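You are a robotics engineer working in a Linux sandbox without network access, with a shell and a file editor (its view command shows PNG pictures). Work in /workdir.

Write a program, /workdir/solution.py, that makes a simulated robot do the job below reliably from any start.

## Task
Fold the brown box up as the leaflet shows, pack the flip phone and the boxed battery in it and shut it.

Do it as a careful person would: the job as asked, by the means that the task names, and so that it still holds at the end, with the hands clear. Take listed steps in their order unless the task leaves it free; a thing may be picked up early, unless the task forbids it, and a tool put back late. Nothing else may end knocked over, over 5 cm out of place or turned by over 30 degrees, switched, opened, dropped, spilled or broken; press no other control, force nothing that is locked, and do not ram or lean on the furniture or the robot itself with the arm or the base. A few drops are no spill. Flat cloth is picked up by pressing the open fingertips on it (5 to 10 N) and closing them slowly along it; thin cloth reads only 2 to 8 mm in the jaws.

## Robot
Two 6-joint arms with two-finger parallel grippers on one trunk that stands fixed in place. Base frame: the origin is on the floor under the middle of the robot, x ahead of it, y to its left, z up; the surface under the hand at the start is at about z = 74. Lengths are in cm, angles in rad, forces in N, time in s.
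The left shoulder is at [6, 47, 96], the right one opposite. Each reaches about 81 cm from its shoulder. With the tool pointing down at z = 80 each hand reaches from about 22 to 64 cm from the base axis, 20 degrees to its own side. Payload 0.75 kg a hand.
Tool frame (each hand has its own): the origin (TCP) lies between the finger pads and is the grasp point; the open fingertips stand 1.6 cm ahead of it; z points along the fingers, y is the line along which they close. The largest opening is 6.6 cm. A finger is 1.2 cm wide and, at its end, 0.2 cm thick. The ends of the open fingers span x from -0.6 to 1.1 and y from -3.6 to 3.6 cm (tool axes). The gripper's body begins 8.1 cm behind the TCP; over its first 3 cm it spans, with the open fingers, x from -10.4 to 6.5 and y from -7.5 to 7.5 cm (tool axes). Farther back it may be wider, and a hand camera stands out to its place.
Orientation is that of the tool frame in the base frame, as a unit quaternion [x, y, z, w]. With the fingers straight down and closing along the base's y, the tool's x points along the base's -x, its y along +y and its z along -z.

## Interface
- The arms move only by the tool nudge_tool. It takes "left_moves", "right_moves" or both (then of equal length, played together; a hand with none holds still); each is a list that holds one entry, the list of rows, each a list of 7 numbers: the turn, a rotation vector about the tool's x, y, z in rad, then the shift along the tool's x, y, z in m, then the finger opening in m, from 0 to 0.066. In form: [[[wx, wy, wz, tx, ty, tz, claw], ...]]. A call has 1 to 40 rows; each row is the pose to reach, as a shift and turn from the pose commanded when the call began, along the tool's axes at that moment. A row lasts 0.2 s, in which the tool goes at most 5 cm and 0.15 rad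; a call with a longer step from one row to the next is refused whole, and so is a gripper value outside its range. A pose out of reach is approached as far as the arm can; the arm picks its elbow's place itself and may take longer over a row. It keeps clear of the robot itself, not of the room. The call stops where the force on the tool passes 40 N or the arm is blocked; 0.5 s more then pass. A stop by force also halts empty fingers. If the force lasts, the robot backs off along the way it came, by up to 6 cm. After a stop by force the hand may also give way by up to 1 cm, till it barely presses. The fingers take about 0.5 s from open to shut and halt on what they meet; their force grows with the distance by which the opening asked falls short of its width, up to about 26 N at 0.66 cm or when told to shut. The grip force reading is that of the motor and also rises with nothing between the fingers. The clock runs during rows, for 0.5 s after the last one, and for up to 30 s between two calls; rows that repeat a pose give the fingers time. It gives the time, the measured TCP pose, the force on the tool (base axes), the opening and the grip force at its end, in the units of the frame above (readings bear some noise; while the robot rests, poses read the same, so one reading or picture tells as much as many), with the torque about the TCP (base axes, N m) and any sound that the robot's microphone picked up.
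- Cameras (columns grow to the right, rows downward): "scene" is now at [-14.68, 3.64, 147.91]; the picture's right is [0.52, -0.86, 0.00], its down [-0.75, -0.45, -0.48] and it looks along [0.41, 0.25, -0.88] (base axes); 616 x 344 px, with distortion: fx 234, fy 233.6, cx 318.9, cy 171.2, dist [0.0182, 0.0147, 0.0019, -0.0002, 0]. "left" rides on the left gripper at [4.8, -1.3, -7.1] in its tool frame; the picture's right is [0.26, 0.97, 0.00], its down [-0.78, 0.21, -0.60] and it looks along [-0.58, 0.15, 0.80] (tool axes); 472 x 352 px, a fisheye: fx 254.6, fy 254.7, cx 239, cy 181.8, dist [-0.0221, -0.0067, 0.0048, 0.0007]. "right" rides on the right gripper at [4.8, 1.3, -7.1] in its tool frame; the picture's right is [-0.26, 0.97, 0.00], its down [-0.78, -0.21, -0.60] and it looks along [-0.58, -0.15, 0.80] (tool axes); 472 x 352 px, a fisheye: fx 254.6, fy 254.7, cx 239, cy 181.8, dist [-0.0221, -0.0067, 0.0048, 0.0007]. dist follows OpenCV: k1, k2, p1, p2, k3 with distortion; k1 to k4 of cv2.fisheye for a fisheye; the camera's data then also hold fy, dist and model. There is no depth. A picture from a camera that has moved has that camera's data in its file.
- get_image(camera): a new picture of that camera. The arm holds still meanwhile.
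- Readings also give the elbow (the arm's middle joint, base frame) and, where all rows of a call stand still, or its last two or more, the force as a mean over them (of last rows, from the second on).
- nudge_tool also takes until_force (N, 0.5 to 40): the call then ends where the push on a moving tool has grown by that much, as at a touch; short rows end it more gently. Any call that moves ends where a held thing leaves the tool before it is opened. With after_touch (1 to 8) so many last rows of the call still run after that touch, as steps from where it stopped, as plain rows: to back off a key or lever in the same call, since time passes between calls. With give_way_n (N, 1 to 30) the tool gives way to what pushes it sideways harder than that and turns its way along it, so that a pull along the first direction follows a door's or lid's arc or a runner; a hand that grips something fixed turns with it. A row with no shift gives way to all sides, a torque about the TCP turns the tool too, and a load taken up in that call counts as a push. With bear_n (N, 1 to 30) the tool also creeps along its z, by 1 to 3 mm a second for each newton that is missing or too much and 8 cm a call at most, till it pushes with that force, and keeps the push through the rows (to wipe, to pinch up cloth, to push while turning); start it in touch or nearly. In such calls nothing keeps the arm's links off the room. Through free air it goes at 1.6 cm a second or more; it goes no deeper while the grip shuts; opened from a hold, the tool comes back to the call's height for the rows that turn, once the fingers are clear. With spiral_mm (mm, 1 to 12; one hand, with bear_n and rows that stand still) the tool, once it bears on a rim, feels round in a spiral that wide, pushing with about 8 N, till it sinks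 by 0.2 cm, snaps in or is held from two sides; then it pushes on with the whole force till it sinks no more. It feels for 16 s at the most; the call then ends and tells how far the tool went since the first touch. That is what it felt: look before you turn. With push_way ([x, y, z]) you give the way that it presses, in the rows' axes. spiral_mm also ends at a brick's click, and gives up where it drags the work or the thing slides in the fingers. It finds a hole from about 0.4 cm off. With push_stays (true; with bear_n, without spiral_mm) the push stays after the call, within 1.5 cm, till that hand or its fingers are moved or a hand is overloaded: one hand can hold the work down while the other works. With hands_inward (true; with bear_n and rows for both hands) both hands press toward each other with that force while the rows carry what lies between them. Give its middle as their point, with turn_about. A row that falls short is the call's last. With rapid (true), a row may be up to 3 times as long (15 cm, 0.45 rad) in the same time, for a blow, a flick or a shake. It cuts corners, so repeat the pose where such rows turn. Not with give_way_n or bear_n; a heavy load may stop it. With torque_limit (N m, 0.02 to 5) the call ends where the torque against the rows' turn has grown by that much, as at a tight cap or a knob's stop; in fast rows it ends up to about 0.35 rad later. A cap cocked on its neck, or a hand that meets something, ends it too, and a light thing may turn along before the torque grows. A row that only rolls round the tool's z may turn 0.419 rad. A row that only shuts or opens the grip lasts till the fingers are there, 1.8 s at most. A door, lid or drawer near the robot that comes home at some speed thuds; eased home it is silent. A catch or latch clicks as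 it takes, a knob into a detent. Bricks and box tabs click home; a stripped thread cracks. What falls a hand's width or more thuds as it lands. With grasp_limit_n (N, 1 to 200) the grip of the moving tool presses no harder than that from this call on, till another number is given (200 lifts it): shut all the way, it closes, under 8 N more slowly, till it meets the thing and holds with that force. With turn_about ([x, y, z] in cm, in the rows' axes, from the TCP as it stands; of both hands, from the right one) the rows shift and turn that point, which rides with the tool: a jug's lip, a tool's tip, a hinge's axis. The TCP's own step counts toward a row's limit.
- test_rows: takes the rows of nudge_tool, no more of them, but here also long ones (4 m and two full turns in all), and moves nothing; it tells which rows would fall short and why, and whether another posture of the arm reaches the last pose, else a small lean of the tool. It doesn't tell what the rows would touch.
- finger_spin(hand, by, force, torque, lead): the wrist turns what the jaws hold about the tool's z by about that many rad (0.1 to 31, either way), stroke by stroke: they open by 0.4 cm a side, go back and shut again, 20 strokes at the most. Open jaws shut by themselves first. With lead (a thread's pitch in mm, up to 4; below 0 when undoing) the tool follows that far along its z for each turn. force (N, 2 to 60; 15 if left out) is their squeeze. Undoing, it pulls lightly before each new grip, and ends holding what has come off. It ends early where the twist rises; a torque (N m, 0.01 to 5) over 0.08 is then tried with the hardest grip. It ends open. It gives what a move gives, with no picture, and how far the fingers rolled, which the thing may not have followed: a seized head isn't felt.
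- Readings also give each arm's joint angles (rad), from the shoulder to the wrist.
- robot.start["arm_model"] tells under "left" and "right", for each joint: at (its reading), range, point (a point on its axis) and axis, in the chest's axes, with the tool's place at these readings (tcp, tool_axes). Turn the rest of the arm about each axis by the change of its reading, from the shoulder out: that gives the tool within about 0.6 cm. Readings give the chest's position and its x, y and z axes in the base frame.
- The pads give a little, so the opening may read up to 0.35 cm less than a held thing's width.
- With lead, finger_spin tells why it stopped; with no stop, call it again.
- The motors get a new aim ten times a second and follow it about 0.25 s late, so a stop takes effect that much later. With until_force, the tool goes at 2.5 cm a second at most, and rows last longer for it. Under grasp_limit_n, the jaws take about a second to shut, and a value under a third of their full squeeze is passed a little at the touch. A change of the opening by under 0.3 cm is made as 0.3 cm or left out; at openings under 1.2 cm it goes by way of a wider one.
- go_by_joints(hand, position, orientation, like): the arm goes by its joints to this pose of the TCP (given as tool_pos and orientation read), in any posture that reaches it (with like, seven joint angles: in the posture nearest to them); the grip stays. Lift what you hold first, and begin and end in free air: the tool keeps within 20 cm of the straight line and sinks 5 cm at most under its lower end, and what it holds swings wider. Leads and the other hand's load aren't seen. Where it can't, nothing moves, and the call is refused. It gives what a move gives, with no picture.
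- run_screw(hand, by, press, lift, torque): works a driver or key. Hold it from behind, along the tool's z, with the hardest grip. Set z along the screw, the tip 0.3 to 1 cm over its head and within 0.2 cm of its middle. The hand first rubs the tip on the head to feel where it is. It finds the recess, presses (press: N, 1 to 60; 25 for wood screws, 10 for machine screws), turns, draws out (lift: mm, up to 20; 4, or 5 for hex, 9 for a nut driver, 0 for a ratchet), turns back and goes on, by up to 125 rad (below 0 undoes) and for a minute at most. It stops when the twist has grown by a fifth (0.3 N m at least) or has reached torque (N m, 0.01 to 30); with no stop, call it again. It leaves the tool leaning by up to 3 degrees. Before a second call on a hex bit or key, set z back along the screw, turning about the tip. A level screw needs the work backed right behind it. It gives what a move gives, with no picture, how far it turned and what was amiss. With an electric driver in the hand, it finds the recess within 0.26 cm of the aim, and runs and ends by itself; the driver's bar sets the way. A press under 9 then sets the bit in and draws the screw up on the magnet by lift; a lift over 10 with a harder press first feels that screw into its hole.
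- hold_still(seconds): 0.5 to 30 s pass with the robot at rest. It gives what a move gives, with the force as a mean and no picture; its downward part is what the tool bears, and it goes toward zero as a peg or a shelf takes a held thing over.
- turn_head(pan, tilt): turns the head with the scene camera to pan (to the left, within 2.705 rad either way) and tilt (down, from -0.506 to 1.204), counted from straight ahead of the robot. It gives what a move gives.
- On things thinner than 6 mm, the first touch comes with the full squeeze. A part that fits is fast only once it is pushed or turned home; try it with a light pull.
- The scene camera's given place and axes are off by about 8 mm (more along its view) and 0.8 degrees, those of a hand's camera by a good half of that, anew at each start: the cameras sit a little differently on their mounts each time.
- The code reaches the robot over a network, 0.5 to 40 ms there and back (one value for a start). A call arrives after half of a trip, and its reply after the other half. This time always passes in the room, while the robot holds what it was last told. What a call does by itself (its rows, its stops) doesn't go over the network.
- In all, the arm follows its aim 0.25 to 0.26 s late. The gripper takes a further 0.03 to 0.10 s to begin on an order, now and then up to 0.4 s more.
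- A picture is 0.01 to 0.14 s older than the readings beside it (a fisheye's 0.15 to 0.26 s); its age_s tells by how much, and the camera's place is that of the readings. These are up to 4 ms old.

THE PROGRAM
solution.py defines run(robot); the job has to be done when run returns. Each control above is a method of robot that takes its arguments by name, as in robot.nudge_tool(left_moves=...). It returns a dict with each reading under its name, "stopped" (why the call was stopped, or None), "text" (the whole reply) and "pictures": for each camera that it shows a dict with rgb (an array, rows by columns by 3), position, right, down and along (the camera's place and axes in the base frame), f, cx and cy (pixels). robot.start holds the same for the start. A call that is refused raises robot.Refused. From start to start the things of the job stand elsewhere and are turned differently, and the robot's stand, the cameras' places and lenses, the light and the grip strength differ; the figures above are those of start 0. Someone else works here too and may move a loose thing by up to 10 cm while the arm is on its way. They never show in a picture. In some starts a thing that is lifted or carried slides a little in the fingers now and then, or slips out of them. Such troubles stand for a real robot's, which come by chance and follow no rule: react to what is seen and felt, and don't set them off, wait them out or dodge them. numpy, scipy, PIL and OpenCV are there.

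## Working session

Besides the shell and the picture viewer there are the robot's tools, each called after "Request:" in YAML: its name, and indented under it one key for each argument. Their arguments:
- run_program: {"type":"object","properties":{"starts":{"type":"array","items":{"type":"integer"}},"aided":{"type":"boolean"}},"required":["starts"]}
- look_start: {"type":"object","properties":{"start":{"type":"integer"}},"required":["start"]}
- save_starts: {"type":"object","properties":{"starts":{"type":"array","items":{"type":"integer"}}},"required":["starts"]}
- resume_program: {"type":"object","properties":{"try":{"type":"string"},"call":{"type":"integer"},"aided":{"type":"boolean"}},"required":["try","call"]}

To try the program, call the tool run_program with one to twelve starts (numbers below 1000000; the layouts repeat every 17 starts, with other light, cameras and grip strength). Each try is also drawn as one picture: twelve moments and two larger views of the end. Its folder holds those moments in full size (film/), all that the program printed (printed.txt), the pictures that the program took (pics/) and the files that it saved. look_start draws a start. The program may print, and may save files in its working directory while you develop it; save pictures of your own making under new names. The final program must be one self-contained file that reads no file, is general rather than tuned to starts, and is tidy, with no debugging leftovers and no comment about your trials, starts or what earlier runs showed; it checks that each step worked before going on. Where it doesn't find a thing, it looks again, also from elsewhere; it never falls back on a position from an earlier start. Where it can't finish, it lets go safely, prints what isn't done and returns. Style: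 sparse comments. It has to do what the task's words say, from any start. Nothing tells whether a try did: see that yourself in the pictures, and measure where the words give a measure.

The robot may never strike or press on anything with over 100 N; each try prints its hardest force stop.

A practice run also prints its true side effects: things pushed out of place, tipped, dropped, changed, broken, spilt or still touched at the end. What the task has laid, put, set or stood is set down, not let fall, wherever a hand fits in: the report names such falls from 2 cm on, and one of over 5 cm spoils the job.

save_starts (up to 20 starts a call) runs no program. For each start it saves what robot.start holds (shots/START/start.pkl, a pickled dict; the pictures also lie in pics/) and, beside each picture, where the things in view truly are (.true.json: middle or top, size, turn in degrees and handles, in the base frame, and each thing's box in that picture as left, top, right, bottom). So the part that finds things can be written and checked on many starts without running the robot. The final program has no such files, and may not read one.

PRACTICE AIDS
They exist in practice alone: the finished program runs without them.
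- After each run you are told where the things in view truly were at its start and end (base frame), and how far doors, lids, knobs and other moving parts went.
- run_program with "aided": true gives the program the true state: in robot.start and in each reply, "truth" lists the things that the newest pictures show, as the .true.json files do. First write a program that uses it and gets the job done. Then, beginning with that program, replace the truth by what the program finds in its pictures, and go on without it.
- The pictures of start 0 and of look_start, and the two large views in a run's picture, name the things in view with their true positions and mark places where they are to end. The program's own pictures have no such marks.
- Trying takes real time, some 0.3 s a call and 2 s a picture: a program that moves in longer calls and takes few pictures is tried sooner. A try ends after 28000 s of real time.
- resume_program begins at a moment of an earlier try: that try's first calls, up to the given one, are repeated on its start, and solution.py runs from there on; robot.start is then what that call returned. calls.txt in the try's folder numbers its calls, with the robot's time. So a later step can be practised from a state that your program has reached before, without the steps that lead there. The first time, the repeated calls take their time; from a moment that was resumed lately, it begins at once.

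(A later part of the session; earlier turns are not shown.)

```bash
cd /workdir && cat src/b_vision.py
```

```text
# ---------------------------------------------------------------- the blank

CARD = 0.28


def mirrored(points):
    return [(u, -v) for u, v in points[::-1]]


def both_halves(points):
    return points + mirrored(points)


def blank_panels():
    """Name: parent, a point of the crease, the way from the crease into the panel, outline."""
    panels = {
        'base': (None, (0, 0), (1, 0), both_halves([(-5.65, 9.15), (5.65, 9.15)])),
        'front wall': ('base', (-5.65, 0), (-1, 0), both_halves([(-9.98, 9.28), (-5.65, 9.28)])),
        'wall top': ('front wall', (-9.98, 0), (-1, 0), both_halves([(-10.62, 8.9), (-9.98, 8.9)])),
        'inner wall': ('wall top', (-10.62, 0), (-1, 0), both_halves(
            [(-14.69, 3.4), (-14.99, 3.45), (-14.99, 6.8), (-14.69, 6.85), (-14.69, 8.62), (-10.62, 8.87)])),
        'back wall': ('base', (5.65, 0), (1, 0), both_halves([(5.65, 9.13), (9.99, 9.13)])),
        'lid': ('back wall', (9.99, 0), (1, 0), both_halves([(9.99, 8.73), (20.33, 8.73)])),
        'lid flap': ('lid', (20.33, 0), (1, 0), both_halves([(20.33, 8.24), (23.83, 7.06)]))}
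    for hand, s in ('left', 1), ('right', -1):
        for name, parent, crease, way, outline in (
                ('side', 'base', (0, 9.15), (0, 1), [(-5.38, 9.15), (-5.38, 13.45), (5.38, 13.45), (5.38, 9.15)]),
                ('front ear', hand + ' side', (-5.38, 11.3), (-1, 0),
                 [(-5.38, 9.42), (-10.87, 9.42), (-10.87, 12.26), (-8.86, 13.26), (-5.38, 13.26)]),
                ('back ear', hand + ' side', (5.38, 11.3), (1, 0),
                 [(5.38, 13.26), (8.38, 13.26), (10.39, 12.26), (10.39, 9.42), (5.38, 9.42)]),
                ('lid wing', 'lid', (15, 8.73), (0, 1),
                 [(10.55, 8.73), (11.3, 10.2), (13.1, 11.62), (14.6, 12.22), (18.3, 12.22), (19.67, 8.73)])):
            panels[f'{hand} {name}'] = (parent, (crease[0], s * crease[1]), (way[0], s * way[1]),
                                        outline if s > 0 else mirrored(outline))
    return panels


class Blank:
    """The card as a tree of rigid panels, with sample points along its cut edges and creases."""
    GRID, SPACING = 20, 0.45

    def __init__(self):
        panels = blank_panels()
        self.names = list(panels)
        self.parent = np.array([self.names.index(p[0] or 'base') for p in panels.values()])
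        self.crease = np.array([(*p[1], 0.0) for p in panels.values()])
        self.axis = np.cross([(*p[2], 0.0) for p in panels.values()], UP)
        self.carries = np.eye(len(panels))
        for k in range(1, len(panels)):
            self.carries[k] += self.carries[self.parent[k]]
        slot = [(-5.21, 3.21), (-4.73, 3.21), (-4.73, 6.87), (-5.21, 6.87)]
        outlines = [(k, k, p[3]) for k, p in enumerate(panels.values())] + [(0, -1, slot), (0, -1, mirrored(slot))]
        self.map = np.full((44 * self.GRID, 32 * self.GRID), -1, np.int16)
        for _, label, outline in outlines:
            corners = ((np.array(outline) + (18, 16)) * self.GRID - 0.5)[:, ::-1]
            cv2.fillPoly(self.map, [np.round(corners * 16).astype(np.int32)], label, shift=4)
        samples = []
        for k, _, outline in outlines:
            for a, b in zip(outline, outline[1:] + outline[:1]):
                a, b = np.array([*a, 0.0]), np.array([*b, 0.0])
                count, along = int(norm(b - a) / self.SPACING), unit(b - a)
                for f in (np.arange(count) + 1) / (count + 1):
                    point, out = a + f * (b - a), np.cross(UP, along)
                    beyond = self.panel_at(*(point + 0.12 * out)[:2])
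                    if beyond < 0 or (k and beyond == self.parent[k]):
                        samples.append((point, along, out, k, beyond < 0))
        self.point, self.along, self.out, self.panel, self.cut = map(np.array, zip(*samples))

    def panel_at(self, u, v):
        row = np.clip((u + 18) * self.GRID, 0, self.map.shape[0] - 1).astype(int)
        return self.map[row, np.clip((v + 16) * self.GRID, 0, self.map.shape[1] - 1).astype(int)]

    def place(self, shape):
        """Poses of the panels for x, y, heading and the crease angles (rad)."""
        R, t = np.empty((len(self.names), 3, 3)), np.empty((len(self.names), 3))
        R[0], t[0] = rot(UP * shape[2]), (shape[0], shape[1], TABLE + CARD / 2)
        for k in range(1, len(R)):
            up = self.parent[k]
            R[k] = R[up] @ rot(self.axis[k] * shape[2 + k])
            t[k] = t[up] + (R[up] - R[k]) @ self.crease[k]
        return R, t

    def cast(self, R, t, eye, rays):
        """Distance to the first panel on each ray (inf for none) and that panel."""
        origin, rays = np.einsum('kji,kj->ki', R, eye - t)[:, None], rays @ R
        slope = np.where(abs(rays[..., 2]) < 1e-6, 1e-6, rays[..., 2])
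        best = np.full(slope.shape, np.inf)
        for z in -CARD / 2, 0, CARD / 2:
            reach = (z - origin[..., 2]) / slope
            label = self.panel_at(origin[..., 0] + reach * rays[..., 0], origin[..., 1] + reach * rays[..., 1])
            best = np.where((label == np.arange(len(R))[:, None]) & (reach > 0), np.minimum(best, reach), best)
        return best.min(0), best.argmin(0)

    def edges(self, R, t, eye, focal):
        """The edges seen from a point: places, directions, outward ways, panels and kinds."""
        own = R[self.panel]
        point, along, out = (np.einsum('nij,nj->ni', own, a) for a in (self.point, self.along, self.out))
        point, face, other = point + t[self.panel], own[:, :, 2], R[self.parent[self.panel], :, 2]
        far = norm(point - eye, axis=1)
        ray = (point - eye) / far[:, None]
        side = np.cross(ray, along)
        broad = norm(side, axis=1) > 0.2
        side = unit(side + 1e-9) * np.where(dot(side, out) < 0, -1, 1)[:, None]
        lean, bend = dot(face, side), dot(face, other)
        hollow = ~self.cut & (dot(face, ray) < 0) & (dot(other, ray) < 0)
        ridge = ~self.cut & (dot(face, ray) * dot(other, ray) < 0)
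        band = self.cut & (dot(out, ray) < -0.1) & (abs(lean) * CARD * focal / far > 1.5)
        across = face * np.sign(lean)[:, None] * CARD / 2
        corner = (face + other) * (CARD / 2 / np.maximum(1 + bend, 0.4))[:, None]
        outer = point + np.where(self.cut[:, None], across, np.where(hollow[:, None], corner, side * CARD / 2))
        pick = np.r_[np.flatnonzero(broad & (self.cut | ridge | hollow & (bend < 0.9))), np.flatnonzero(broad & band)]
        second = np.arange(len(pick)) >= len(pick) - (broad & band).sum()
        point = np.where(second[:, None], (point - across)[pick], outer[pick])
        far, side = far[pick], side[pick]
        aside = side * (2.5 * far / focal)[:, None]
        reach, behind = self.cast(R, t, eye, unit(np.vstack([point - aside, point + aside]) - eye))
        inside, outside, behind = reach[:len(pick)], reach[len(pick):], behind[len(pick):]
        slack = 0.45 + 5 * far / focal
        kind = np.select([second, np.isinf(outside), band[pick]], [INTO_CUT, OUTLINE, OUT_OF_CUT], SHADE)
        flush = (kind == SHADE) & (abs(dot(R[behind, :, 2], face[pick])) > 0.9)
        seen = (inside > far - slack) & (outside > far - slack) & ~flush
        return point[seen], along[pick][seen], side[seen], self.panel[pick][seen], kind[seen]


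OUTLINE, SHADE, INTO_CUT, OUT_OF_CUT, FINGER = range(5)


def dot(a, b):
    return (a * b).sum(-1)


def finger_edges(gap):
    points, alongs, outs = [], [], []
    for s in 1, -1:
        for a, b, count, out in (((0.74, 0.23, 1.6), (1.58, 1.87, -2.4), 16, (1, 1, 0)),
                                 ((0.74, 0, 1.6), (-0.23, 0, 1.6), 5, (0, -1, 1)),
                                 ((-0.23, 0, 1.6), (-1.63, 0.36, -2.4), 16, (-1, -1, 0))):
            a, b = ((np.array(p) + [0, gap / 2, 0]) * [1, s, 1] for p in (a, b))
            points += list(np.linspace(a, b, count + 2)[1:-1])
            alongs += [unit(b - a)] * count
            outs += [np.multiply(out, [1, s, 1])] * count
    return np.array(points), np.array(alongs), np.array(outs)


# ---------------------------------------------------------------- pictures

def ramp(x, low, high):
    return np.clip((x - low) / (high - low), 0, 1)


def table_cast(rgb):
    """Colour of the light grey that fills much of every picture, as logs of R/G and B/G."""
    pixels = rgb[::3, ::3].reshape(-1, 3) + 8.0
    tint = np.log(pixels[:, ::2] / pixels[:, 1:2])
    grey = (abs(tint[:, 0] - tint[:, 1]) < 0.33) & (pixels.max(1) < 258)
    return np.median(tint[grey & (pixels[:, 1] >= np.percentile(pixels[grey, 1], 60))], 0)


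class View:
    """A picture with its colour classes and the arm's reading at that moment."""

    def __init__(self, picture, cast, hand=None):
        self.picture, self.hand, self.focal = picture, hand, picture['f']
        self.eye = np.array(picture['position'], float)
        self.axes = ortho(np.column_stack([picture[k] for k in ('right', 'down', 'along')]))
        if hand:
            p, R = hand.read_pose()
            self.eye, self.axes = R.T @ (self.eye - p), R.T @ self.axes
            self.q, self.way, self.gap = hand.read_joints(), hand.way, hand.width()
        rgb = cv2.GaussianBlur(picture['rgb'].astype(np.float32), (0, 0), 0.6)
        rgb /= np.exp([cast[0], 0, cast[1]]).astype(np.float32)
        level = np.percentile(rgb[..., 1], 85)
        rgb = rgb / level + 0.04
        red, blue = np.log(rgb[..., 0] / rgb[..., 1]), np.log(rgb[..., 2] / rgb[..., 1])
        light = rgb.mean(2)
        self.brown = ramp(red - blue, 0.14, 0.26) * ramp(-blue, 0.03, 0.1) * ramp(red + blue, 0.45, 0.3)
        self.purple = ramp(np.minimum(red, blue), 0.12, 0.3)
        self.teal = ramp(-red, 0.12, 0.3) * ramp(abs(blue), 0.3, 0.2)
        self.dark = ramp(light, 0.65, 0.45) * (1 - self.brown) * (1 - self.purple) * (1 - self.teal)
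        size = 5 if hand else 3
        solid = ((light < 0.45) & (red - blue < 0.25) | (self.purple > 0.5)).astype(np.uint8)
        self.hidden = cv2.dilate(cv2.morphologyEx(solid, cv2.MORPH_OPEN, np.ones((size, size))), np.ones((3, 3)))
        self.layers = np.dstack([rgb, self.brown]).astype(np.float32)
        self.hidden = self.hidden.astype(np.float32)

    def project(self, points, eye, axes):
        x, y, z = np.moveaxis((points - eye) @ axes, -1, 0)
        c, k = self.picture, self.picture['dist']
        if c['model'] == 'fisheye':
            r = np.hypot(x, y) + 1e-12
            angle = np.arctan2(r, z)
            scale = angle * np.polyval([k[3], k[2], k[1], k[0], 1], np.minimum(angle, 1.3) ** 2) / r
            x, y = x * scale, y * scale
        else:
            a, b = x / np.maximum(z, 1), y / np.maximum(z, 1)
            r2 = np.minimum(a * a + b * b, 4)
            scale = np.polyval([k[4], k[1], k[0], 1], r2)
            x, y = (a * scale + 2 * k[2] * a * b + k[3] * (r2 + 2 * a * a),
                    b * scale + 2 * k[3] * a * b + k[2] * (r2 + 2 * b * b))
        return np.stack([c['f'] * x + c['cx'], c['fy'] * y + c['cy']], -1)

    @staticmethod
    def sample(image, pixels, border=0):
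        return cv2.remap(image, pixels.astype(np.float32), None, cv2.INTER_LINEAR, borderValue=border)

    def strengths(self, pixels, normals, kind, reach):
        """Edge strength (1 is a sure edge) at half-pixel steps across each edge, and where it can be seen."""
        steps = np.arange(-int(2 * reach) - 8, int(2 * reach) + 9) / 2
        line = pixels[:, None] + steps[:, None] * normals[:, None]
        aside = normals[:, None, ::-1] * [1.5, -1.5]
        layers = sum(self.sample(self.layers, line + k * aside) for k in (-1, 0, 1)) / 3
        hidden = self.sample(self.hidden, line, 1)

        def at(values, shift):
            return values[:, 8 + shift:values.shape[1] - 8 + shift]

        rgb, brown = layers[..., :3], layers[..., 3]
        light = np.log(rgb.mean(2) + 0.1)
        rise = at(light, 1) - at(light, -1)
        card = np.maximum(at(brown, -4), at(brown, -8))
        outline = norm(at(rgb, 1) - at(rgb, -1), axis=2) / 0.07 * card * (1 - at(brown, 4))
        inner = card * np.maximum(at(brown, 4), at(brown, 8))
        kind = kind[:, None]
        strength = np.select([kind == OUTLINE, kind == SHADE, kind == INTO_CUT, kind == OUT_OF_CUT],
                             [outline, abs(rise) / 0.06 * inner, -rise / 0.08 * card, rise / 0.08 * inner],
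                             rise / 0.2 * at(hidden, -3))
        free = (np.maximum(at(hidden, -4), at(hidden, 4)) < 0.1) | (kind == FINGER)
        return steps[8:-8], np.maximum(strength, 0) * free, free


# ---------------------------------------------------------------- tracking

SHAPE, HEAD = slice(0, 17), slice(17, 23)
ARM = {'left': 23, 'right': 47}
OFFSET, LOCAL, BACKLASH, MOUNT = (np.arange(6) + k for k in (0, 6, 12, 18))
LOCAL_SPREAD = rad([0.15, 0.15, 0.25, 0.35, 0.3, 0.45])

Edges = namedtuple('Edges', 'pixels normals scale panel kind jacobian')


def twists(axes, points):
    return np.hstack([np.cross(points, axes), axes])


def slides(axes):
    return np.hstack([axes, 0 * axes])


class Tracker:
    """An iterated Kalman filter on picture edges: box pose, creases, camera mounts and joint errors."""

    def __init__(self):
        self.blank = Blank()
        spread = np.r_[2, 2, rad(6), rad([0.3] * 14), [0.7] * 3, rad([0.8] * 3)]
        arm = np.r_[rad([1.5, 0.7, 0.9, 2.5, 2.5, 3]), LOCAL_SPREAD, rad([0.1, 0.08, 0.1, 0.2, 0.15, 0.35]),
                    [0.5] * 3, rad([0.35] * 3)]
        self.P = np.diag(np.r_[spread, arm, arm] ** 2)
        self.x = np.zeros(len(self.P))
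        for first in ARM.values():
            self.x[first + BACKLASH] = rad([0.2, 0.12, 0.18, 0.35, 0.15, 0.85])
        self.last_joints, self.finger_looks = {}, {'left': 0, 'right': 0}

    def index(self, panel):
        return 2 + self.blank.names.index(panel)

    def assume(self, index, value, spread):
        self.x[index] = value
        self.P[index, :] = self.P[:, index] = 0
        self.P[index, index] = np.square(spread)

    def loosen(self, index, spread):
        self.P[index, index] += np.square(spread)

    def arm_errors(self, side, x=None):
        x = self.x if x is None else x
        return x[ARM[side] + OFFSET] + x[ARM[side] + LOCAL], x[ARM[side] + BACKLASH]

    def arm_moved(self, view):
        side = view.hand.side
        kept = 0.85 * np.exp(-norm(view.q - self.last_joints.get(side, view.q)) ** 2)
        index = ARM[side] + LOCAL
        self.x[index] *= kept
        self.P[index, :] *= kept
        self.P[:, index] *= kept
        self.loosen(index, LOCAL_SPREAD * np.sqrt(1 - kept ** 2))
        self.last_joints[side] = view.q

    def camera(self, view, x):
        """The camera's place and axes, how each state moves it, and the tool's pose."""
        moves = np.zeros((len(x), 6))
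        if not view.hand:
            eye, axes = view.eye + x[HEAD][:3], rot(x[HEAD][3:]) @ view.axes
            moves[HEAD] = np.vstack([slides(np.eye(3)), twists(np.eye(3), eye)])
            return eye, axes, moves, None
        first = ARM[view.hand.side]
        offset, backlash = self.arm_errors(view.hand.side, x)
        p, R, points, joint_axes = view.hand.chain.forward(view.q + offset - backlash * view.way)
        mount = x[first + MOUNT]
        eye = p + R @ (view.eye + mount[:3])
        moves[first + OFFSET] = moves[first + LOCAL] = twists(joint_axes, points)
        moves[first + BACKLASH] = -moves[first + OFFSET] * view.way[:, None]
        moves[first + MOUNT] = np.vstack([slides(R.T), twists(R.T, eye)])
        return eye, R @ rot(mount[3:]) @ view.axes, moves, (p, R)

    def edges(self, view, x, fingers=False):
        eye, axes, moves, tool = self.camera(view, x)
        blank = self.blank
        R, t = blank.place(x[SHAPE])
        if fingers:
            point, along, out = (a @ tool[1].T for a in finger_edges(view.gap))
            point, panel, kind = point + tool[0], np.zeros(len(point), int), np.full(len(point), FINGER)
            side = unit(np.cross(point - eye, along))
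            side *= np.sign(dot(side, out))[:, None]
            moves[np.setdiff1d(np.arange(len(x)), ARM[view.hand.side] + MOUNT)] = 0
        else:
            point, along, side, panel, kind = blank.edges(R, t, eye, view.focal)
        pixels = view.project(point, eye, axes)
        normals = unit(view.project(point + 0.01 * along, eye, axes) - pixels)[:, ::-1] * [1, -1]
        scale = dot(view.project(point + 0.01 * side, eye, axes) - pixels, normals) / 0.01
        normals, scale = normals * np.sign(scale)[:, None], abs(scale)
        wrench = np.hstack([side, np.cross(point, side)]) * scale[:, None]
        jacobian = -wrench @ moves.T
        if not fingers:
            creases = twists(np.einsum('kij,kj->ki', R, blank.axis), np.einsum('kij,kj->ki', R, blank.crease) + t)
            jacobian[:, :3] = wrench @ np.vstack([slides(np.eye(3)[:2]), twists(UP, t[0])]).T
            jacobian[:, 3:17] = (wrench @ creases.T * blank.carries[panel])[:, 1:]
        inside = ((pixels > 3) & (pixels < np.array(view.hidden.shape[::-1]) - 4)).all(1)
        return Edges(*(a[inside] for a in (pixels, normals, scale, panel, kind, jacobian)))

    def measure(self, view, x, reach, skip, fingers=False):
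        """Rows of a weighted least-squares problem from the edges found within so many pixels."""
        e = self.edges(view, x, fingers)
        use = ~skip[e.panel] & ((e.kind == OUTLINE) | (e.kind == FINGER) | (reach <= 4))
        if not use.any():
            return np.zeros((0, len(x))), np.zeros(0)
        e = Edges(*(a[use] for a in e))
        steps, strength, free = view.strengths(e.pixels, e.normals, e.kind, reach)
        best = (np.sqrt(strength) * np.exp(-0.5 * (steps / reach) ** 2)).argmax(1)
        near = abs(steps - steps[best, None]) < 1.6
        peak = (strength * near).max(1)
        shares = np.maximum(strength - 0.6 * peak[:, None], 0) * near + 1e-9
        miss = dot(shares, steps) / shares.sum(1)
        found = (peak > 0.6) & (abs(miss) < reach - 0.5) & (free.mean(1) > 0.6)
        spread = np.hypot(0.3, np.select([fingers, e.kind == OUTLINE], [0.01, 0.04], 0.08) * e.scale)
        weight = np.sqrt(0.15 / (1 + (miss / np.maximum(1.5 * spread, reach / 4)) ** 2)) / np.hypot(spread, reach / 8)
        return (e.jacobian * weight[:, None])[found], (miss * weight)[found]

    def refine(self, views, x, reaches, skip):
        prior = np.linalg.inv(self.P)
        for reach in reaches:
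            rows = [self.measure(v, x, reach if v.hand else min(reach, max(2.5, reach / 3)), skip) for v in views]
            rows += [self.measure(v, x, reach, skip, True) for v in views
                     if v.hand and v.gap > 6 and self.finger_looks[v.hand.side] < 4]
            J, miss = (np.concatenate(a) for a in zip(*rows))
            information = prior + J.T @ J
            x = x + np.linalg.solve(information, J.T @ miss - prior @ (x - self.x))
        return x, np.linalg.inv(information)

    def support(self, view, x):
        """For each edge that should show: its panel, its kind and how well the picture bears it out (0 to 1)."""
        e = self.edges(view, x)
        if not len(e.kind):
            return e.panel, e.kind, np.zeros(0)
        steps, strength, free = view.strengths(e.pixels, e.normals, e.kind, 3)
        slack = np.hypot(1.0, 0.07 * e.scale)[:, None]
        fit = (np.minimum(strength, 1) * np.exp(-0.5 * (steps / slack) ** 2)).max(1)
        seen = free[:, 4:-4].all(1)
        return e.panel[seen], e.kind[seen], fit[seen]

    def evidence(self, views, x):
        total = 0
        for view in views:
            _, kind, fit = self.support(view, x)
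            total += np.where(kind == OUTLINE, fit - 0.5, 0.5 * (fit - 0.4)).sum() * (1 if view.hand else 0.4)
        return total

    def sweep(self, views, x, index):
        spread = np.sqrt(self.P[index, index])
        angles = self.x[index] + np.arange(-3 * spread, 3 * spread, rad(2.5))
        scores = []
        for angle in angles[angles > rad(-4)]:
            x[index] = angle
            scores.append((self.evidence(views, x) - 0.5 * ((angle - self.x[index]) / spread) ** 2, angle))
        x[index] = max(scores)[1]

    def fit(self, views):
        """The new state, its covariance and the share of the outline that fits."""
        loose = np.sqrt(np.diag(self.P))[2:17] > rad(3)
        loose[0] = False
        skip = self.blank.carries @ loose > 0
        reach = 4
        for view in views:
            e = self.edges(view, self.x)
            J = e.jacobian[~skip[e.panel]]
            if len(J):
                reach = max(reach, 2.5 * np.sqrt(np.median(dot(J @ self.P, J))) * (1 if view.hand else 3))
        reach = min(reach, 40)
        x, P = self.refine(views, self.x, [*np.geomspace(reach, 4, int(3 * np.log(reach / 4)) + 2), 3], skip)
        for k in np.flatnonzero(loose):
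            self.sweep(views, x, 2 + k)
        x, P = self.refine(views, x, [4, 3, 2.5], np.zeros_like(skip))
        shares = []
        for view in views:
            _, kind, fit = self.support(view, x)
            fit = fit[kind == OUTLINE]
            shares.append(fit.mean() if len(fit) >= 12 else np.nan)
        return x, (P + P.T) / 2, shares

    def accept(self, views, x, P):
        self.x, self.P = x, P
        for view in views:
            if view.hand:
                self.finger_looks[view.hand.side] += view.gap > 6

    def top_view(self, view, image, centre, size, height, per_cm):
        """The image as it lies on a level plane; rows run along x and columns along y."""
        x, y = (np.arange(-s / 2, s / 2, 1 / per_cm) + c for c, s in zip(centre, size))
        points = np.stack([*np.meshgrid(x, y, indexing='ij'), np.full((len(x), len(y)), height)], -1)
        return view.sample(image, view.project(points, *self.camera(view, self.x)[:2])), points

    def search(self, view):
        """Find the box anywhere on the table by its brown outline. Gives x, y, heading and the share that fits."""
        seen = 1 - view.hidden
        brown, points = self.top_view(view, view.brown * seen, (40, 15), (110, 140), TABLE, 2)
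        bare = self.top_view(view, (1 - view.brown) * seen, (40, 15), (110, 140), TABLE, 2)[0]
        eye, middle = self.camera(view, self.x)[0], points[110, 140]
        patch = points[110 - 56:110 + 57, 140 - 56:140 + 57]
        rays, shape, best = unit(patch - eye).reshape(-1, 3), self.x[SHAPE].copy(), (-np.inf,)
        for angle in np.arange(-90, 180, 4):
            shape[:3] = *middle[:2], rad(angle)
            mask = np.isfinite(self.blank.cast(*self.blank.place(shape), eye, rays)[0])
            mask = mask.reshape(patch.shape[:2]).astype(np.float32)
            ring = cv2.dilate(mask, np.ones((9, 9))) - mask
            score = (cv2.matchTemplate(brown - 2 * bare, mask, cv2.TM_CCORR)
                     - 2 * cv2.matchTemplate(brown, ring, cv2.TM_CCORR)) / mask.sum()
            i, j = np.unravel_index(score.argmax(), score.shape)
            best = max(best, (score[i, j], *points[i + 56, j + 56, :2], rad(angle)))
        return np.array(best[1:]), best[0]
```

```bash
cd /workdir && cat src/c_things.py && sed -n 1,400p src/d_job.py
```

```text
# ---------------------------------------------------------------- the things to pack

Thing = namedtuple('Thing', 'name hand length width height marks')
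Place = namedtuple('Place', 'p heading')

# marks on the top face: colour class, weight, and the rectangle along and across the thing
PHONE = Thing('flip phone', 'left', 10.2, 5.1, 1.8, (
    ('purple', -0.3, -6.1, 6.1, 3.5), ('purple', 1, -5.0, 5.1, 2.5), ('purple', -1, -2.85, 0.35, 1.45),
    ('dark', 1, -2.85, 0.35, 1.45)))
BATTERY = Thing('boxed battery', 'right', 7.0, 4.2, 1.6, (
    ('teal', -0.6, -3.5, 4.5, 3.1), ('teal', 1, 2.1, 3.5, 2.1),
    ('dark', -0.4, -1.6, 2.0, 1.7), ('dark', 1, -0.95, 1.3, 0.9)))


def corners(thing, place, margin=0.0):
    along, across = heading(place.heading), heading(place.heading + 90)
    return np.array([place.p + along * a * (thing.length / 2 + margin) + across * b * (thing.width / 2 + margin)
                     + UP * z for a in (-1, 1) for b in (-1, 1) for z in (0, thing.height)])


def stencils(thing, angle, per_cm):
    half = int((thing.length / 2 + 2) * per_cm)
    x, y = np.mgrid[-half:half + 1, -half:half + 1] / per_cm
    along, across = x * cos(angle) + y * sin(angle), y * cos(angle) - x * sin(angle)
    layers = {}
    for colour, weight, a, b, side in thing.marks:
        depth = np.minimum(np.minimum(along - a, b - along), side - abs(across))
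        cover = ramp(depth * per_cm, -0.5, 0.5)
        layers[colour] = (layers.get(colour, 0) * (1 - cover) + weight * cover).astype(np.float32)
    return layers


def locate(tracker, view, thing, centre, size, floor, headings, per_cm):
    """Best match of the thing's top face in a level window: its place and a score of up to 1."""
    count, blobs = cv2.connectedComponents((view.dark > 0.5).astype(np.uint8))
    fingers = np.isin(blobs, blobs[-1][blobs[-1] > 0]) if view.hand else np.zeros(blobs.shape, bool)
    clear = 1 - cv2.dilate(fingers.astype(np.float32), np.ones((5, 5)))
    size = np.add(size, thing.length + 4)
    layers = {}
    for colour in {mark[0] for mark in thing.marks}:
        layers[colour], points = tracker.top_view(view, getattr(view, colour) * clear, centre, size,
                                                  floor + thing.height, per_cm)
    best = (-np.inf,)
    for angle in headings:
        masks = stencils(thing, angle, per_cm)
        scores = [cv2.matchTemplate(layers[c], m, cv2.TM_CCORR) / m[m > 0].sum() for c, m in masks.items()]
        score = (sum(scores) + np.minimum(*scores)) / 3
        i, j = np.unravel_index(score.argmax(), score.shape)
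        half = (len(points) - len(score)) // 2
        best = max(best, (score[i, j], *points[i + half, j + half, :2], angle))
    return Place(np.array([best[1], best[2], floor]), best[3]), best[0]


def locate_finely(tracker, view, thing, centre, size, floor):
    place, _ = locate(tracker, view, thing, centre, size, floor, range(0, 360, 10), 3)
    return locate(tracker, view, thing, place.p, (1.6, 1.6), floor, place.heading + np.arange(-10, 11, 2), 8)


# ---------------------------------------------------------------- the job

TOUCH = 0.17
SIDES_STATION, HEM_STATION, WINGS_STATION, LID_STATION = (31.5, 13, 8), (38, 3, 84), (38.5, 3, 74), (37.5, 3, 88)
PARK = {'left': aim(np.array([35.0, 40, 97]), slanted(heading(-15), 80), OPEN),
        'right': aim(np.array([32.0, -22, 93]), slanted(heading(45), 80), OPEN)}
# a point of the crease, the way into the flap, and the flap's length
FLAPS = {'left side': ((1.5, 9.15), (0, 1), 4.3), 'right side': ((1.5, -9.15), (0, -1), 4.3),
         'left lid wing': ((16.2, 8.73), (0, 1), 3.49), 'right lid wing': ((16.2, -8.73), (0, -1), 3.49),
         'lid flap': ((20.33, 0), (1, 0), 3.5), 'inner wall': ((-10.3, 0), (-1, 0), 4.39)}
HAND_CORNERS = np.array([(x, s * y, z) for x, y, z in ((2.8, 7.5, -7.5), (-2.8, 7.5, -7.5), (6.8, 2.5, -7.4),
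                                                       (-12, 2.3, -9)) for s in (-1, 1)])


def polar(angle):
    return np.array([cos(angle), sin(angle)])


def inner_wall_point(front, fold, reach=3.0):
    """u and z on the outside of the inner wall, with the front wall and both hem creases turned so far."""
    way = 4.33 * polar(front) + 0.64 * polar(front + fold / 2) + reach * polar(front + fold)
    return (way + CARD / 2 * polar(front + fold - 90)) * [-1, 1] + [-5.65, CARD / 2]


def lid_point(back, lid, reach):
    return [5.65, CARD / 2] + 4.34 * polar(back) + reach * polar(back + lid) + CARD / 2 * polar(back + lid - 90)


def flap_point(back, lid, flap, off):
    way = 4.34 * polar(back) + 10.34 * polar(back + lid) + 2.4 * polar(back + lid + flap)
    return [5.65, CARD / 2] + way + (0.35 + off) * polar(back + lid + flap - 90)


class Job:
    def __init__(self, robot):
        self.rig = Rig(robot)
        self.left, self.right = self.rig.left, self.rig.right
        self.tracker = Tracker()
        self.casts = {name: table_cast(picture['rgb']) for name, picture in robot.start['pictures'].items()}
        self.places = {}
        self.held = None

    # ---- the box as last seen

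    @property
    def axes(self):
        return rot(UP * self.tracker.x[2])

    @property
    def U(self):
        return self.axes[:, 0]

    @property
    def V(self):
        return self.axes[:, 1]

    def pose(self):
        return np.r_[self.tracker.x[:2], np.degrees(self.tracker.x[2])]

    def at(self, u, v, z=0.0):
        return np.r_[self.tracker.x[:2], TABLE + TOUCH] + self.axes @ (u, v, z)

    def local(self, points):
        return (points - self.at(0, 0)) @ self.axes

    def angle(self, *panels):
        return np.degrees(sum(self.tracker.x[self.tracker.index(panel)] for panel in panels))

    def expect(self, panel, angle, spread):
        self.tracker.assume(self.tracker.index(panel), rad(angle), rad(spread))

    def disturb(self, shift, *panels):
        self.tracker.loosen(np.arange(3), np.r_[shift, shift, rad(3 * shift)])
        for panel in panels:
            self.tracker.loosen(self.tracker.index(panel), rad(1.8))

    def card_points(self):
        blank = self.tracker.blank
        R, t = blank.place(self.tracker.x[SHAPE])
        return np.einsum('nij,nj->ni', R[blank.panel], blank.point) + t[blank.panel]

    def safe_height(self):
        return max(6.5, self.card_points()[:, 2].max() - TABLE + 2)

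    # ---- looking

    def view(self, hand=None):
        camera = hand.side if hand else 'scene'
        view = View(self.rig.robot.get_image(camera=camera)['pictures'][camera], self.casts[camera], hand)
        if hand:
            self.tracker.arm_moved(view)
        return view

    def track(self, views):
        for view in views:
            for thing, place in self.places.items():
                pixels = view.project(corners(thing, place, 0.4), *self.tracker.camera(view, self.tracker.x)[:2])
                if abs(pixels).max() < 1000:
                    cv2.fillConvexPoly(view.hidden, cv2.convexHull(pixels.astype(np.int32)), 1)
        x, P, shares = self.tracker.fit(views)
        shares = [share for share in shares if not np.isnan(share)]
        if not shares or min(shares) < 0.55:
            return False
        self.tracker.accept(views, x, P)
        for hand in self.left, self.right:
            hand.calibrate(*self.tracker.arm_errors(hand.side))
        return True

    def look(self, *hands):
        """Fit the box to new pictures of these hands and of the scene camera."""
        self.disturb(0.05)
        views = [self.view(hand) for hand in hands] + [self.view()]
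        if not (self.track(views) or self.find_box(views[-1]) and self.track(views)):
            raise Trouble('the box is not where it should be')
        return views

    def find_box(self, view):
        pose, share = self.tracker.search(view)
        if share < 0.35:
            return False
        self.tracker.assume(np.arange(3), pose, np.r_[1.2, 1.2, rad(4)])
        return self.track([view])

    def approach(self, hand, goal):
        """Go to an aim that depends on the box, look from there, and follow if the box lies elsewhere."""
        for _ in range(3):
            self.travel(hand, goal())
            self.look(hand)
            if norm(goal().p - hand.p) < 2.5:
                return
        raise Trouble('the box keeps moving')

    def travel(self, hand, goal):
        hand.travel(goal, self.safe_height())

    def park(self, *hands):
        for hand in hands:
            if norm(hand.p - PARK[hand.side].p) > 2:
                hand.travel(PARK[hand.side], self.safe_height() + 4)

    def survey(self):
        for pan, tilt in (0.25, 0.95), (0.6, 1.0), (-0.1, 1.0):
            self.rig.call('turn_head', pan=pan, tilt=tilt)
            self.park(self.right, self.left)
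            if self.find_box(self.view()):
                break
        else:
            raise Trouble('the box is not in sight')
        for hand, views in ((self.left, ((0, 85, -30), (25, 62, 0), (0, 85, 45), (-35, 52, 0), (-40, 52, -80), (10, 80, -50))),
                            (self.right, ((0, 70, 0), (-20, 55, 0), (0, 72, -50), (25, 55, 0), (25, 50, 80), (5, 72, 50)))):
            shoulder = hand.chain.points[1] * [1, 1, 0] + UP * TABLE
            way = self.at(2, 0) - shoulder
            target = shoulder + unit(way) * np.clip(norm(way), 45, 62)
            for swing, elevation, roll in views:
                R = slanted(unit(turn(UP, swing) @ way), elevation, roll)
                self.travel(hand, aim(target - R[:, 2] * 13 / sin(elevation), R, OPEN, tip=TIP))
                self.look(hand)
            self.park(hand)

    # ---- moving the box

    def upright(self, hand, point, line):
        """The sense along a level line that suits the wrist for jaws pointing down, and the tool's axes."""
        inward = hand.chain.points[1] - point
        sense = 1 if frame(-UP, line)[:, 0] @ inward > 0 else -1
        return sense, frame(-UP, sense * line)

    def slide_box(self, station, within=1.5):
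        """Press both fingertips on the base and slide the box over the table."""
        hand, station = self.left, np.array(station, float)
        for _ in range(4):
            if (abs(self.pose() - station) < (within, within, 3 * within)).all():
                return

            def tips(pose, z, push=ZERO):
                point = np.r_[pose[:2], TABLE + TOUCH + z] + 1.5 * heading(pose[2])
                return aim(point, frame(-UP, heading(pose[2] + 90)), OPEN, push, TIP)

            self.approach(hand, lambda: tips(self.pose(), 7))
            start, down = self.pose(), -9 * UP
            hand.path([tips(start, 1.2)])
            hand.settle()
            hand.path([tips(start, CARD), tips(start, CARD, down)], step=0.6)
            pull = unit(np.r_[(station - start)[:2], 0] + 1e-6) * min(3, norm((station - start)[:2]))
            hand.path([tips(pose, CARD, down + pull) for pose in np.linspace(start, station, 8)], step=1, swing=0.07)
            end = np.r_[(hand.at(TIP) - 1.5 * heading(station[2]))[:2], station[2]]
            hand.path([tips(end, CARD, down), tips(end, CARD + 0.3), tips(end, 7)], touch=True, hold=2)
            self.tracker.x[:3] = *end[:2], rad(end[2])
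            self.disturb(1.0)
            self.look(hand)
        raise Trouble('the box does not slide to its place')

    def hold_down(self, hand, u, v, way, elevation, gap, force=15):
        tip = np.array([0.74, 0, 1.6])

        def tips(z, push=0):
            return aim(self.at(u, v, CARD + z), slanted(way * self.U, elevation), gap, -UP * push, tip)

        self.approach(hand, lambda: tips(7))
        hand.path([tips(1.2)])
        hand.settle()
        hand.path([tips(0), tips(0, force)], step=0.6)
        self.disturb(0.2)

    def let_go(self, hand):
        hand.shift(UP * 0.3, UP * 8)

    # ---- sides, wings and flap

    def bend(self, hand, name, goal, dwell):
        """One pass: the inner finger presses beside the crease while the outer one brings the flap up."""
        crease, way, length = FLAPS[name]
        panels = ('wall top', name) if name == 'inner wall' else (name,)
        sense = self.upright(hand, self.at(*crease), self.axes @ (*way, 0))[0]
        press = 15

        def start():
            angle = max(self.angle(*panels), 0)
            edge = length * cos(angle) + CARD / 2 * sin(angle)
            return angle, edge, max(-length, edge + 0.55 - OPEN)

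        def jaws(s, z, lean, gap, asked=None, down=0, back=0):
            out = self.axes @ (*way, 0)
            return aim(self.at(*crease, z) + out * s, turn(np.cross(out, UP), lean) @ frame(-UP, sense * out),
                       gap if asked is None else np.clip(asked, 0, OPEN), -UP * down - out * back,
                       fingertip(-sense, gap))

        def felt():
            gap = hand.width()
            return (hand.at(fingertip(-sense, gap)) - self.at(*crease)) @ self.axes @ (*way, 0), gap

        def span(lean):
            high = max(0, length * sin(angle) - 0.2)
            return -s * cos(lean) + np.sqrt(max(length ** 2 - (high - s * sin(lean)) ** 2, 0))

        def on_face(fold):
            x, z = min(2.6, -0.68 * s) * polar(fold) + CARD / 2 * polar(fold - 90) - (s, CARD / 2)
            return np.degrees(np.arctan2(z, x)), np.hypot(x, z)

        if norm(jaws(start()[2], 6.5, 0, OPEN).p - hand.p) > 2.5 or hand.R[:, 1] @ self.axes @ (*way, 0) * sense < 0.9:
            self.approach(hand, lambda: jaws(start()[2], 6.5, 0, OPEN))
        angle, edge, s = start()
        flat = angle < 9
        first = -2.7 if flat else -1
        hand.path([jaws(s, length * sin(angle) + 1.2, first, OPEN)])
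        hand.settle()
        hand.path([jaws(s, CARD, first, OPEN), jaws(s, CARD, first, OPEN, down=press - 3)], step=0.6)
        self.disturb(0.8)
        hand.path([jaws(s, CARD, first, edge - s, edge - s - 0.8, press, 2 * flat)], hold=3,
                  grasp_limit_n=200 if flat else 18)
        s, gap = felt()
        if angle < 27:
            lean = 32 if flat else 40
            self.expect(name, *((6, 5) if name == 'inner wall' else (angle + 16, 11)))
            leans = np.r_[np.arange(first + 1, 3, 1.0), np.linspace(4, lean, 8)]
            hand.path([jaws(s, CARD, f, span(f), span(f) - 1.1, press) for f in leans], hold=6, grasp_limit_n=15)
        else:
            self.expect(name, max(angle, 0.54 * goal), 13)
            lean, narrow = on_face(min(goal, 120))
            gaps = [(f, max(span(f), narrow)) for f in np.linspace(0, lean, 9)[1:]]
            hand.path([jaws(s, CARD, f, g, g - 0.6, press) for f, g in gaps]
                      + [jaws(s, CARD, lean, g, g - 0.5, press) for g in np.arange(gaps[-1][1] - 0.5, narrow, -0.5)])
            gaps = [on_face(fold) for fold in np.linspace(min(goal, 120), goal, 4)]
            hand.path([jaws(s, CARD, f, g, g - 0.35, press) for f, g in gaps], hold=2, grasp_limit_n=200)
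            lean = gaps[-1][0]
            self.rig.wait(dwell)
        s, gap = felt()
        hand.path([jaws(s, CARD, lean, g, down=12) for g in np.linspace(gap, OPEN, int((OPEN - gap) / 0.6) + 2)[1:]]
                  + [jaws(s, CARD, lean / 2, OPEN, down=10), jaws(s, CARD + 0.5, 5, OPEN), jaws(s, 6.5, 0, OPEN)],
                  touch=True, hold=2)
        self.look(hand)

    def fold(self, name, goal, enough, dwell):
        for _ in range(9):
            if self.angle(name) > enough:
                return
            self.bend(self.left, name, goal, dwell)
        raise Trouble(f'the {name} does not stay up')

    def fold_sides(self):
        for name in 'left side', 'right side':
            if self.angle(name) < 80:
                self.slide_box(SIDES_STATION, 2.5)
                self.fold(name, 142, 80, 8)

    def fold_lid_flaps(self):
        for name, goal, enough, dwell in (('right lid wing', 160, 90, 6), ('left lid wing', 160, 90, 6),
                                          ('lid flap', 108, 52, 3)):
            if self.angle(name) < enough:
                self.slide_box(WINGS_STATION, 2)
                self.fold(name, goal, enough, dwell)

    # ---- ears

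    def fold_ear(self, hand, end, side, pitch):
        """Sweep an ear in with the outer finger, then clamp it toward its side with both."""
        wall = 'left side' if side > 0 else 'right side'
        name = wall[:-4] + ('front ear' if end < 0 else 'back ear')
        sense = self.upright(hand, self.at(0, 0), side * self.V)[0]

        def finger(place, z, gap, which):
            v = 9.15 + place[1] + min(z, 2.2) * cos(self.angle(wall))
            R = turn(end * self.V, pitch) @ frame(-UP, sense * side * self.V)
            return aim(self.at(end * (5.38 + place[0]), side * v, z), R, gap, tip=fingertip(which * sense, gap))

        def arc(fold, reach, thick=0.0):
            off = CARD / 2 + 0.5 * abs(sin(fold)) + thick * max(cos(fold), 0)
            return reach * polar(-fold) + off * polar(90 - fold)

        def spread(fold):
            return np.clip(1.3 - arc(fold, reach, 0.9)[1], 0.5, OPEN)

        def clamp(fold, slack):
            return finger(arc(fold, reach), 2.0, slack - arc(fold, reach)[1], -1)

        for _ in range(5):
            if self.angle(name) > 82:
                return
            if self.angle(name) < 40:
                reach, z = (4.0, 1.3) if end < 0 else (3.2, 1.6)
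                self.approach(hand, lambda: finger(arc(self.angle(name), reach) + (0, 1.2), 6.5, 4.5, 1))
                angle = self.angle(name)
                hand.path([finger(arc(angle, reach) + (0, 1.2), 5.5, 4.5, 1)])
                hand.settle()
                hand.path([finger(arc(angle, reach) + (0, 1.2), z, 4.5, 1)], step=1.5)
                self.expect(name, 50, 14)
                folds = np.r_[np.linspace(angle, 40, 7), np.linspace(40, 105, 7)]
                hand.path([finger(arc(f, reach), z, 4.5, 1) for f in folds], touch=True, hold=1)
                hand.path([finger(arc(f, reach), z, 4.5, 1) for f in (80, 60, 35)]
                          + [finger(arc(30, reach), 6.5, 4.5, 1)], touch=True, hold=2)
            else:
                reach = 3.5 if end < 0 else 3.2
                if norm(finger(arc(30, reach), 6.5, 4.5, 1).p - hand.p) > 5:
                    self.approach(hand, lambda: finger(arc(30, reach), 6.5, 4.5, 1))
                angle = self.angle(name) - 20
                self.travel(hand, finger(arc(angle, reach, 0.9), 6.5, 0.5, -1))
                hand.path([finger(arc(angle, reach, 0.9), 2.0, 0.5, -1)], step=1.5)
                self.expect(name, 86, 10)
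                hand.path([finger(arc(f, reach, 0.9), 2.0, spread(f), -1) for f in np.linspace(angle, 100, 6)],
                          touch=True)
                hand.path([clamp(f, CARD / 2 + max(0, (125 - f) / 15)) for f in np.linspace(100, 155, 9)[1:]],
                          touch=True, hold=2, grasp_limit_n=15)
                self.rig.wait(4)
                hand.path([clamp(f, 1) for f in np.linspace(155, 100, 5)[1:]]
                          + [finger(arc(75, reach), z, spread(100), -1) for z in (3, 6.5)], touch=True, hold=2)
            self.disturb(0.2, wall)
            self.look(hand)
        raise Trouble(f'the {name} does not stay in')

    def fold_ears(self):
        for end, worker, holder, spot, pitches in ((-1, self.right, self.left, (9, -1.5, -1, 48), (18, 20)),
                                                   (1, self.left, self.right, (-8.5, 0, 1, 50), (12, 16))):
            which = ' front ear' if end < 0 else ' back ear'
            if min(self.angle('left' + which), self.angle('right' + which)) > 82:
                continue
            if (abs(self.pose() - HEM_STATION) > (2, 2, 6)).any():
                self.park(self.right)
                self.slide_box(HEM_STATION)
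            self.hold_down(holder, *spot, OPEN)
            for side, pitch in zip((1, -1), pitches):
                self.fold_ear(worker, end, side, pitch)
            self.let_go(holder)
            self.park(worker)

    # ---- front wall and hem

    def raise_front_wall(self):
        hand = self.right
        if self.angle('wall top', 'inner wall') < 10:
            self.park(self.left)
        for _ in range(4):
            if self.angle('wall top', 'inner wall') < 10:
                self.expect('wall top', self.angle('wall top') + 2, 2)
                self.bend(hand, 'inner wall', 0, 0)

        def tip(u, z, elevation):
            return aim(self.at(u, 0, z), slanted(self.U, elevation, 90), 0, tip=TIP)

        self.travel(hand, tip(-16, 6.5, 50))
        self.hold_down(self.left, 2.2, 0, -1, 48, 2, 18)
        self.approach(hand, lambda: tip(-16, 6.5, 50))
        hand.path([tip(-16, 1.2, 50)])
        hand.settle()
        hand.path([tip(-15.6, 0.2, 50), tip(-14.2, 0.2, 50)], step=0.6, touch=True)
        self.expect('front wall', 42, 15)
        hand.path([tip(-13.6, 1.2, 50), tip(-12.5, 3, 46), tip(-11, 3.9, 42), tip(-9.5, 4, 40), tip(-7.6, 3.4, 40),
                   tip(-5.75, 3.3, 40)], step=0.7, touch=True, hold=2)
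        self.rig.wait(4)
        hand.path([tip(-8, 3, 40), tip(-13, 2.6, 42), tip(-14, 4, 45)], touch=True, hold=2)
        self.disturb(0.3, 'wall top', 'inner wall')
        self.look(hand)
        if self.angle('front wall') < 30:
            raise Trouble('the front wall did not come up')

    def over_hem(self, gap, lean, z, down, asked=None):
        """The jaws astride the front wall, with the inner finger's tip so high."""
        return aim(self.at(-5.7 + gap * cos(lean), 0, z), slanted(self.U, 90 - lean, 90),
                   gap if asked is None else asked, -UP * down, fingertip(self.inner_finger(), gap))

    def inner_finger(self):
```

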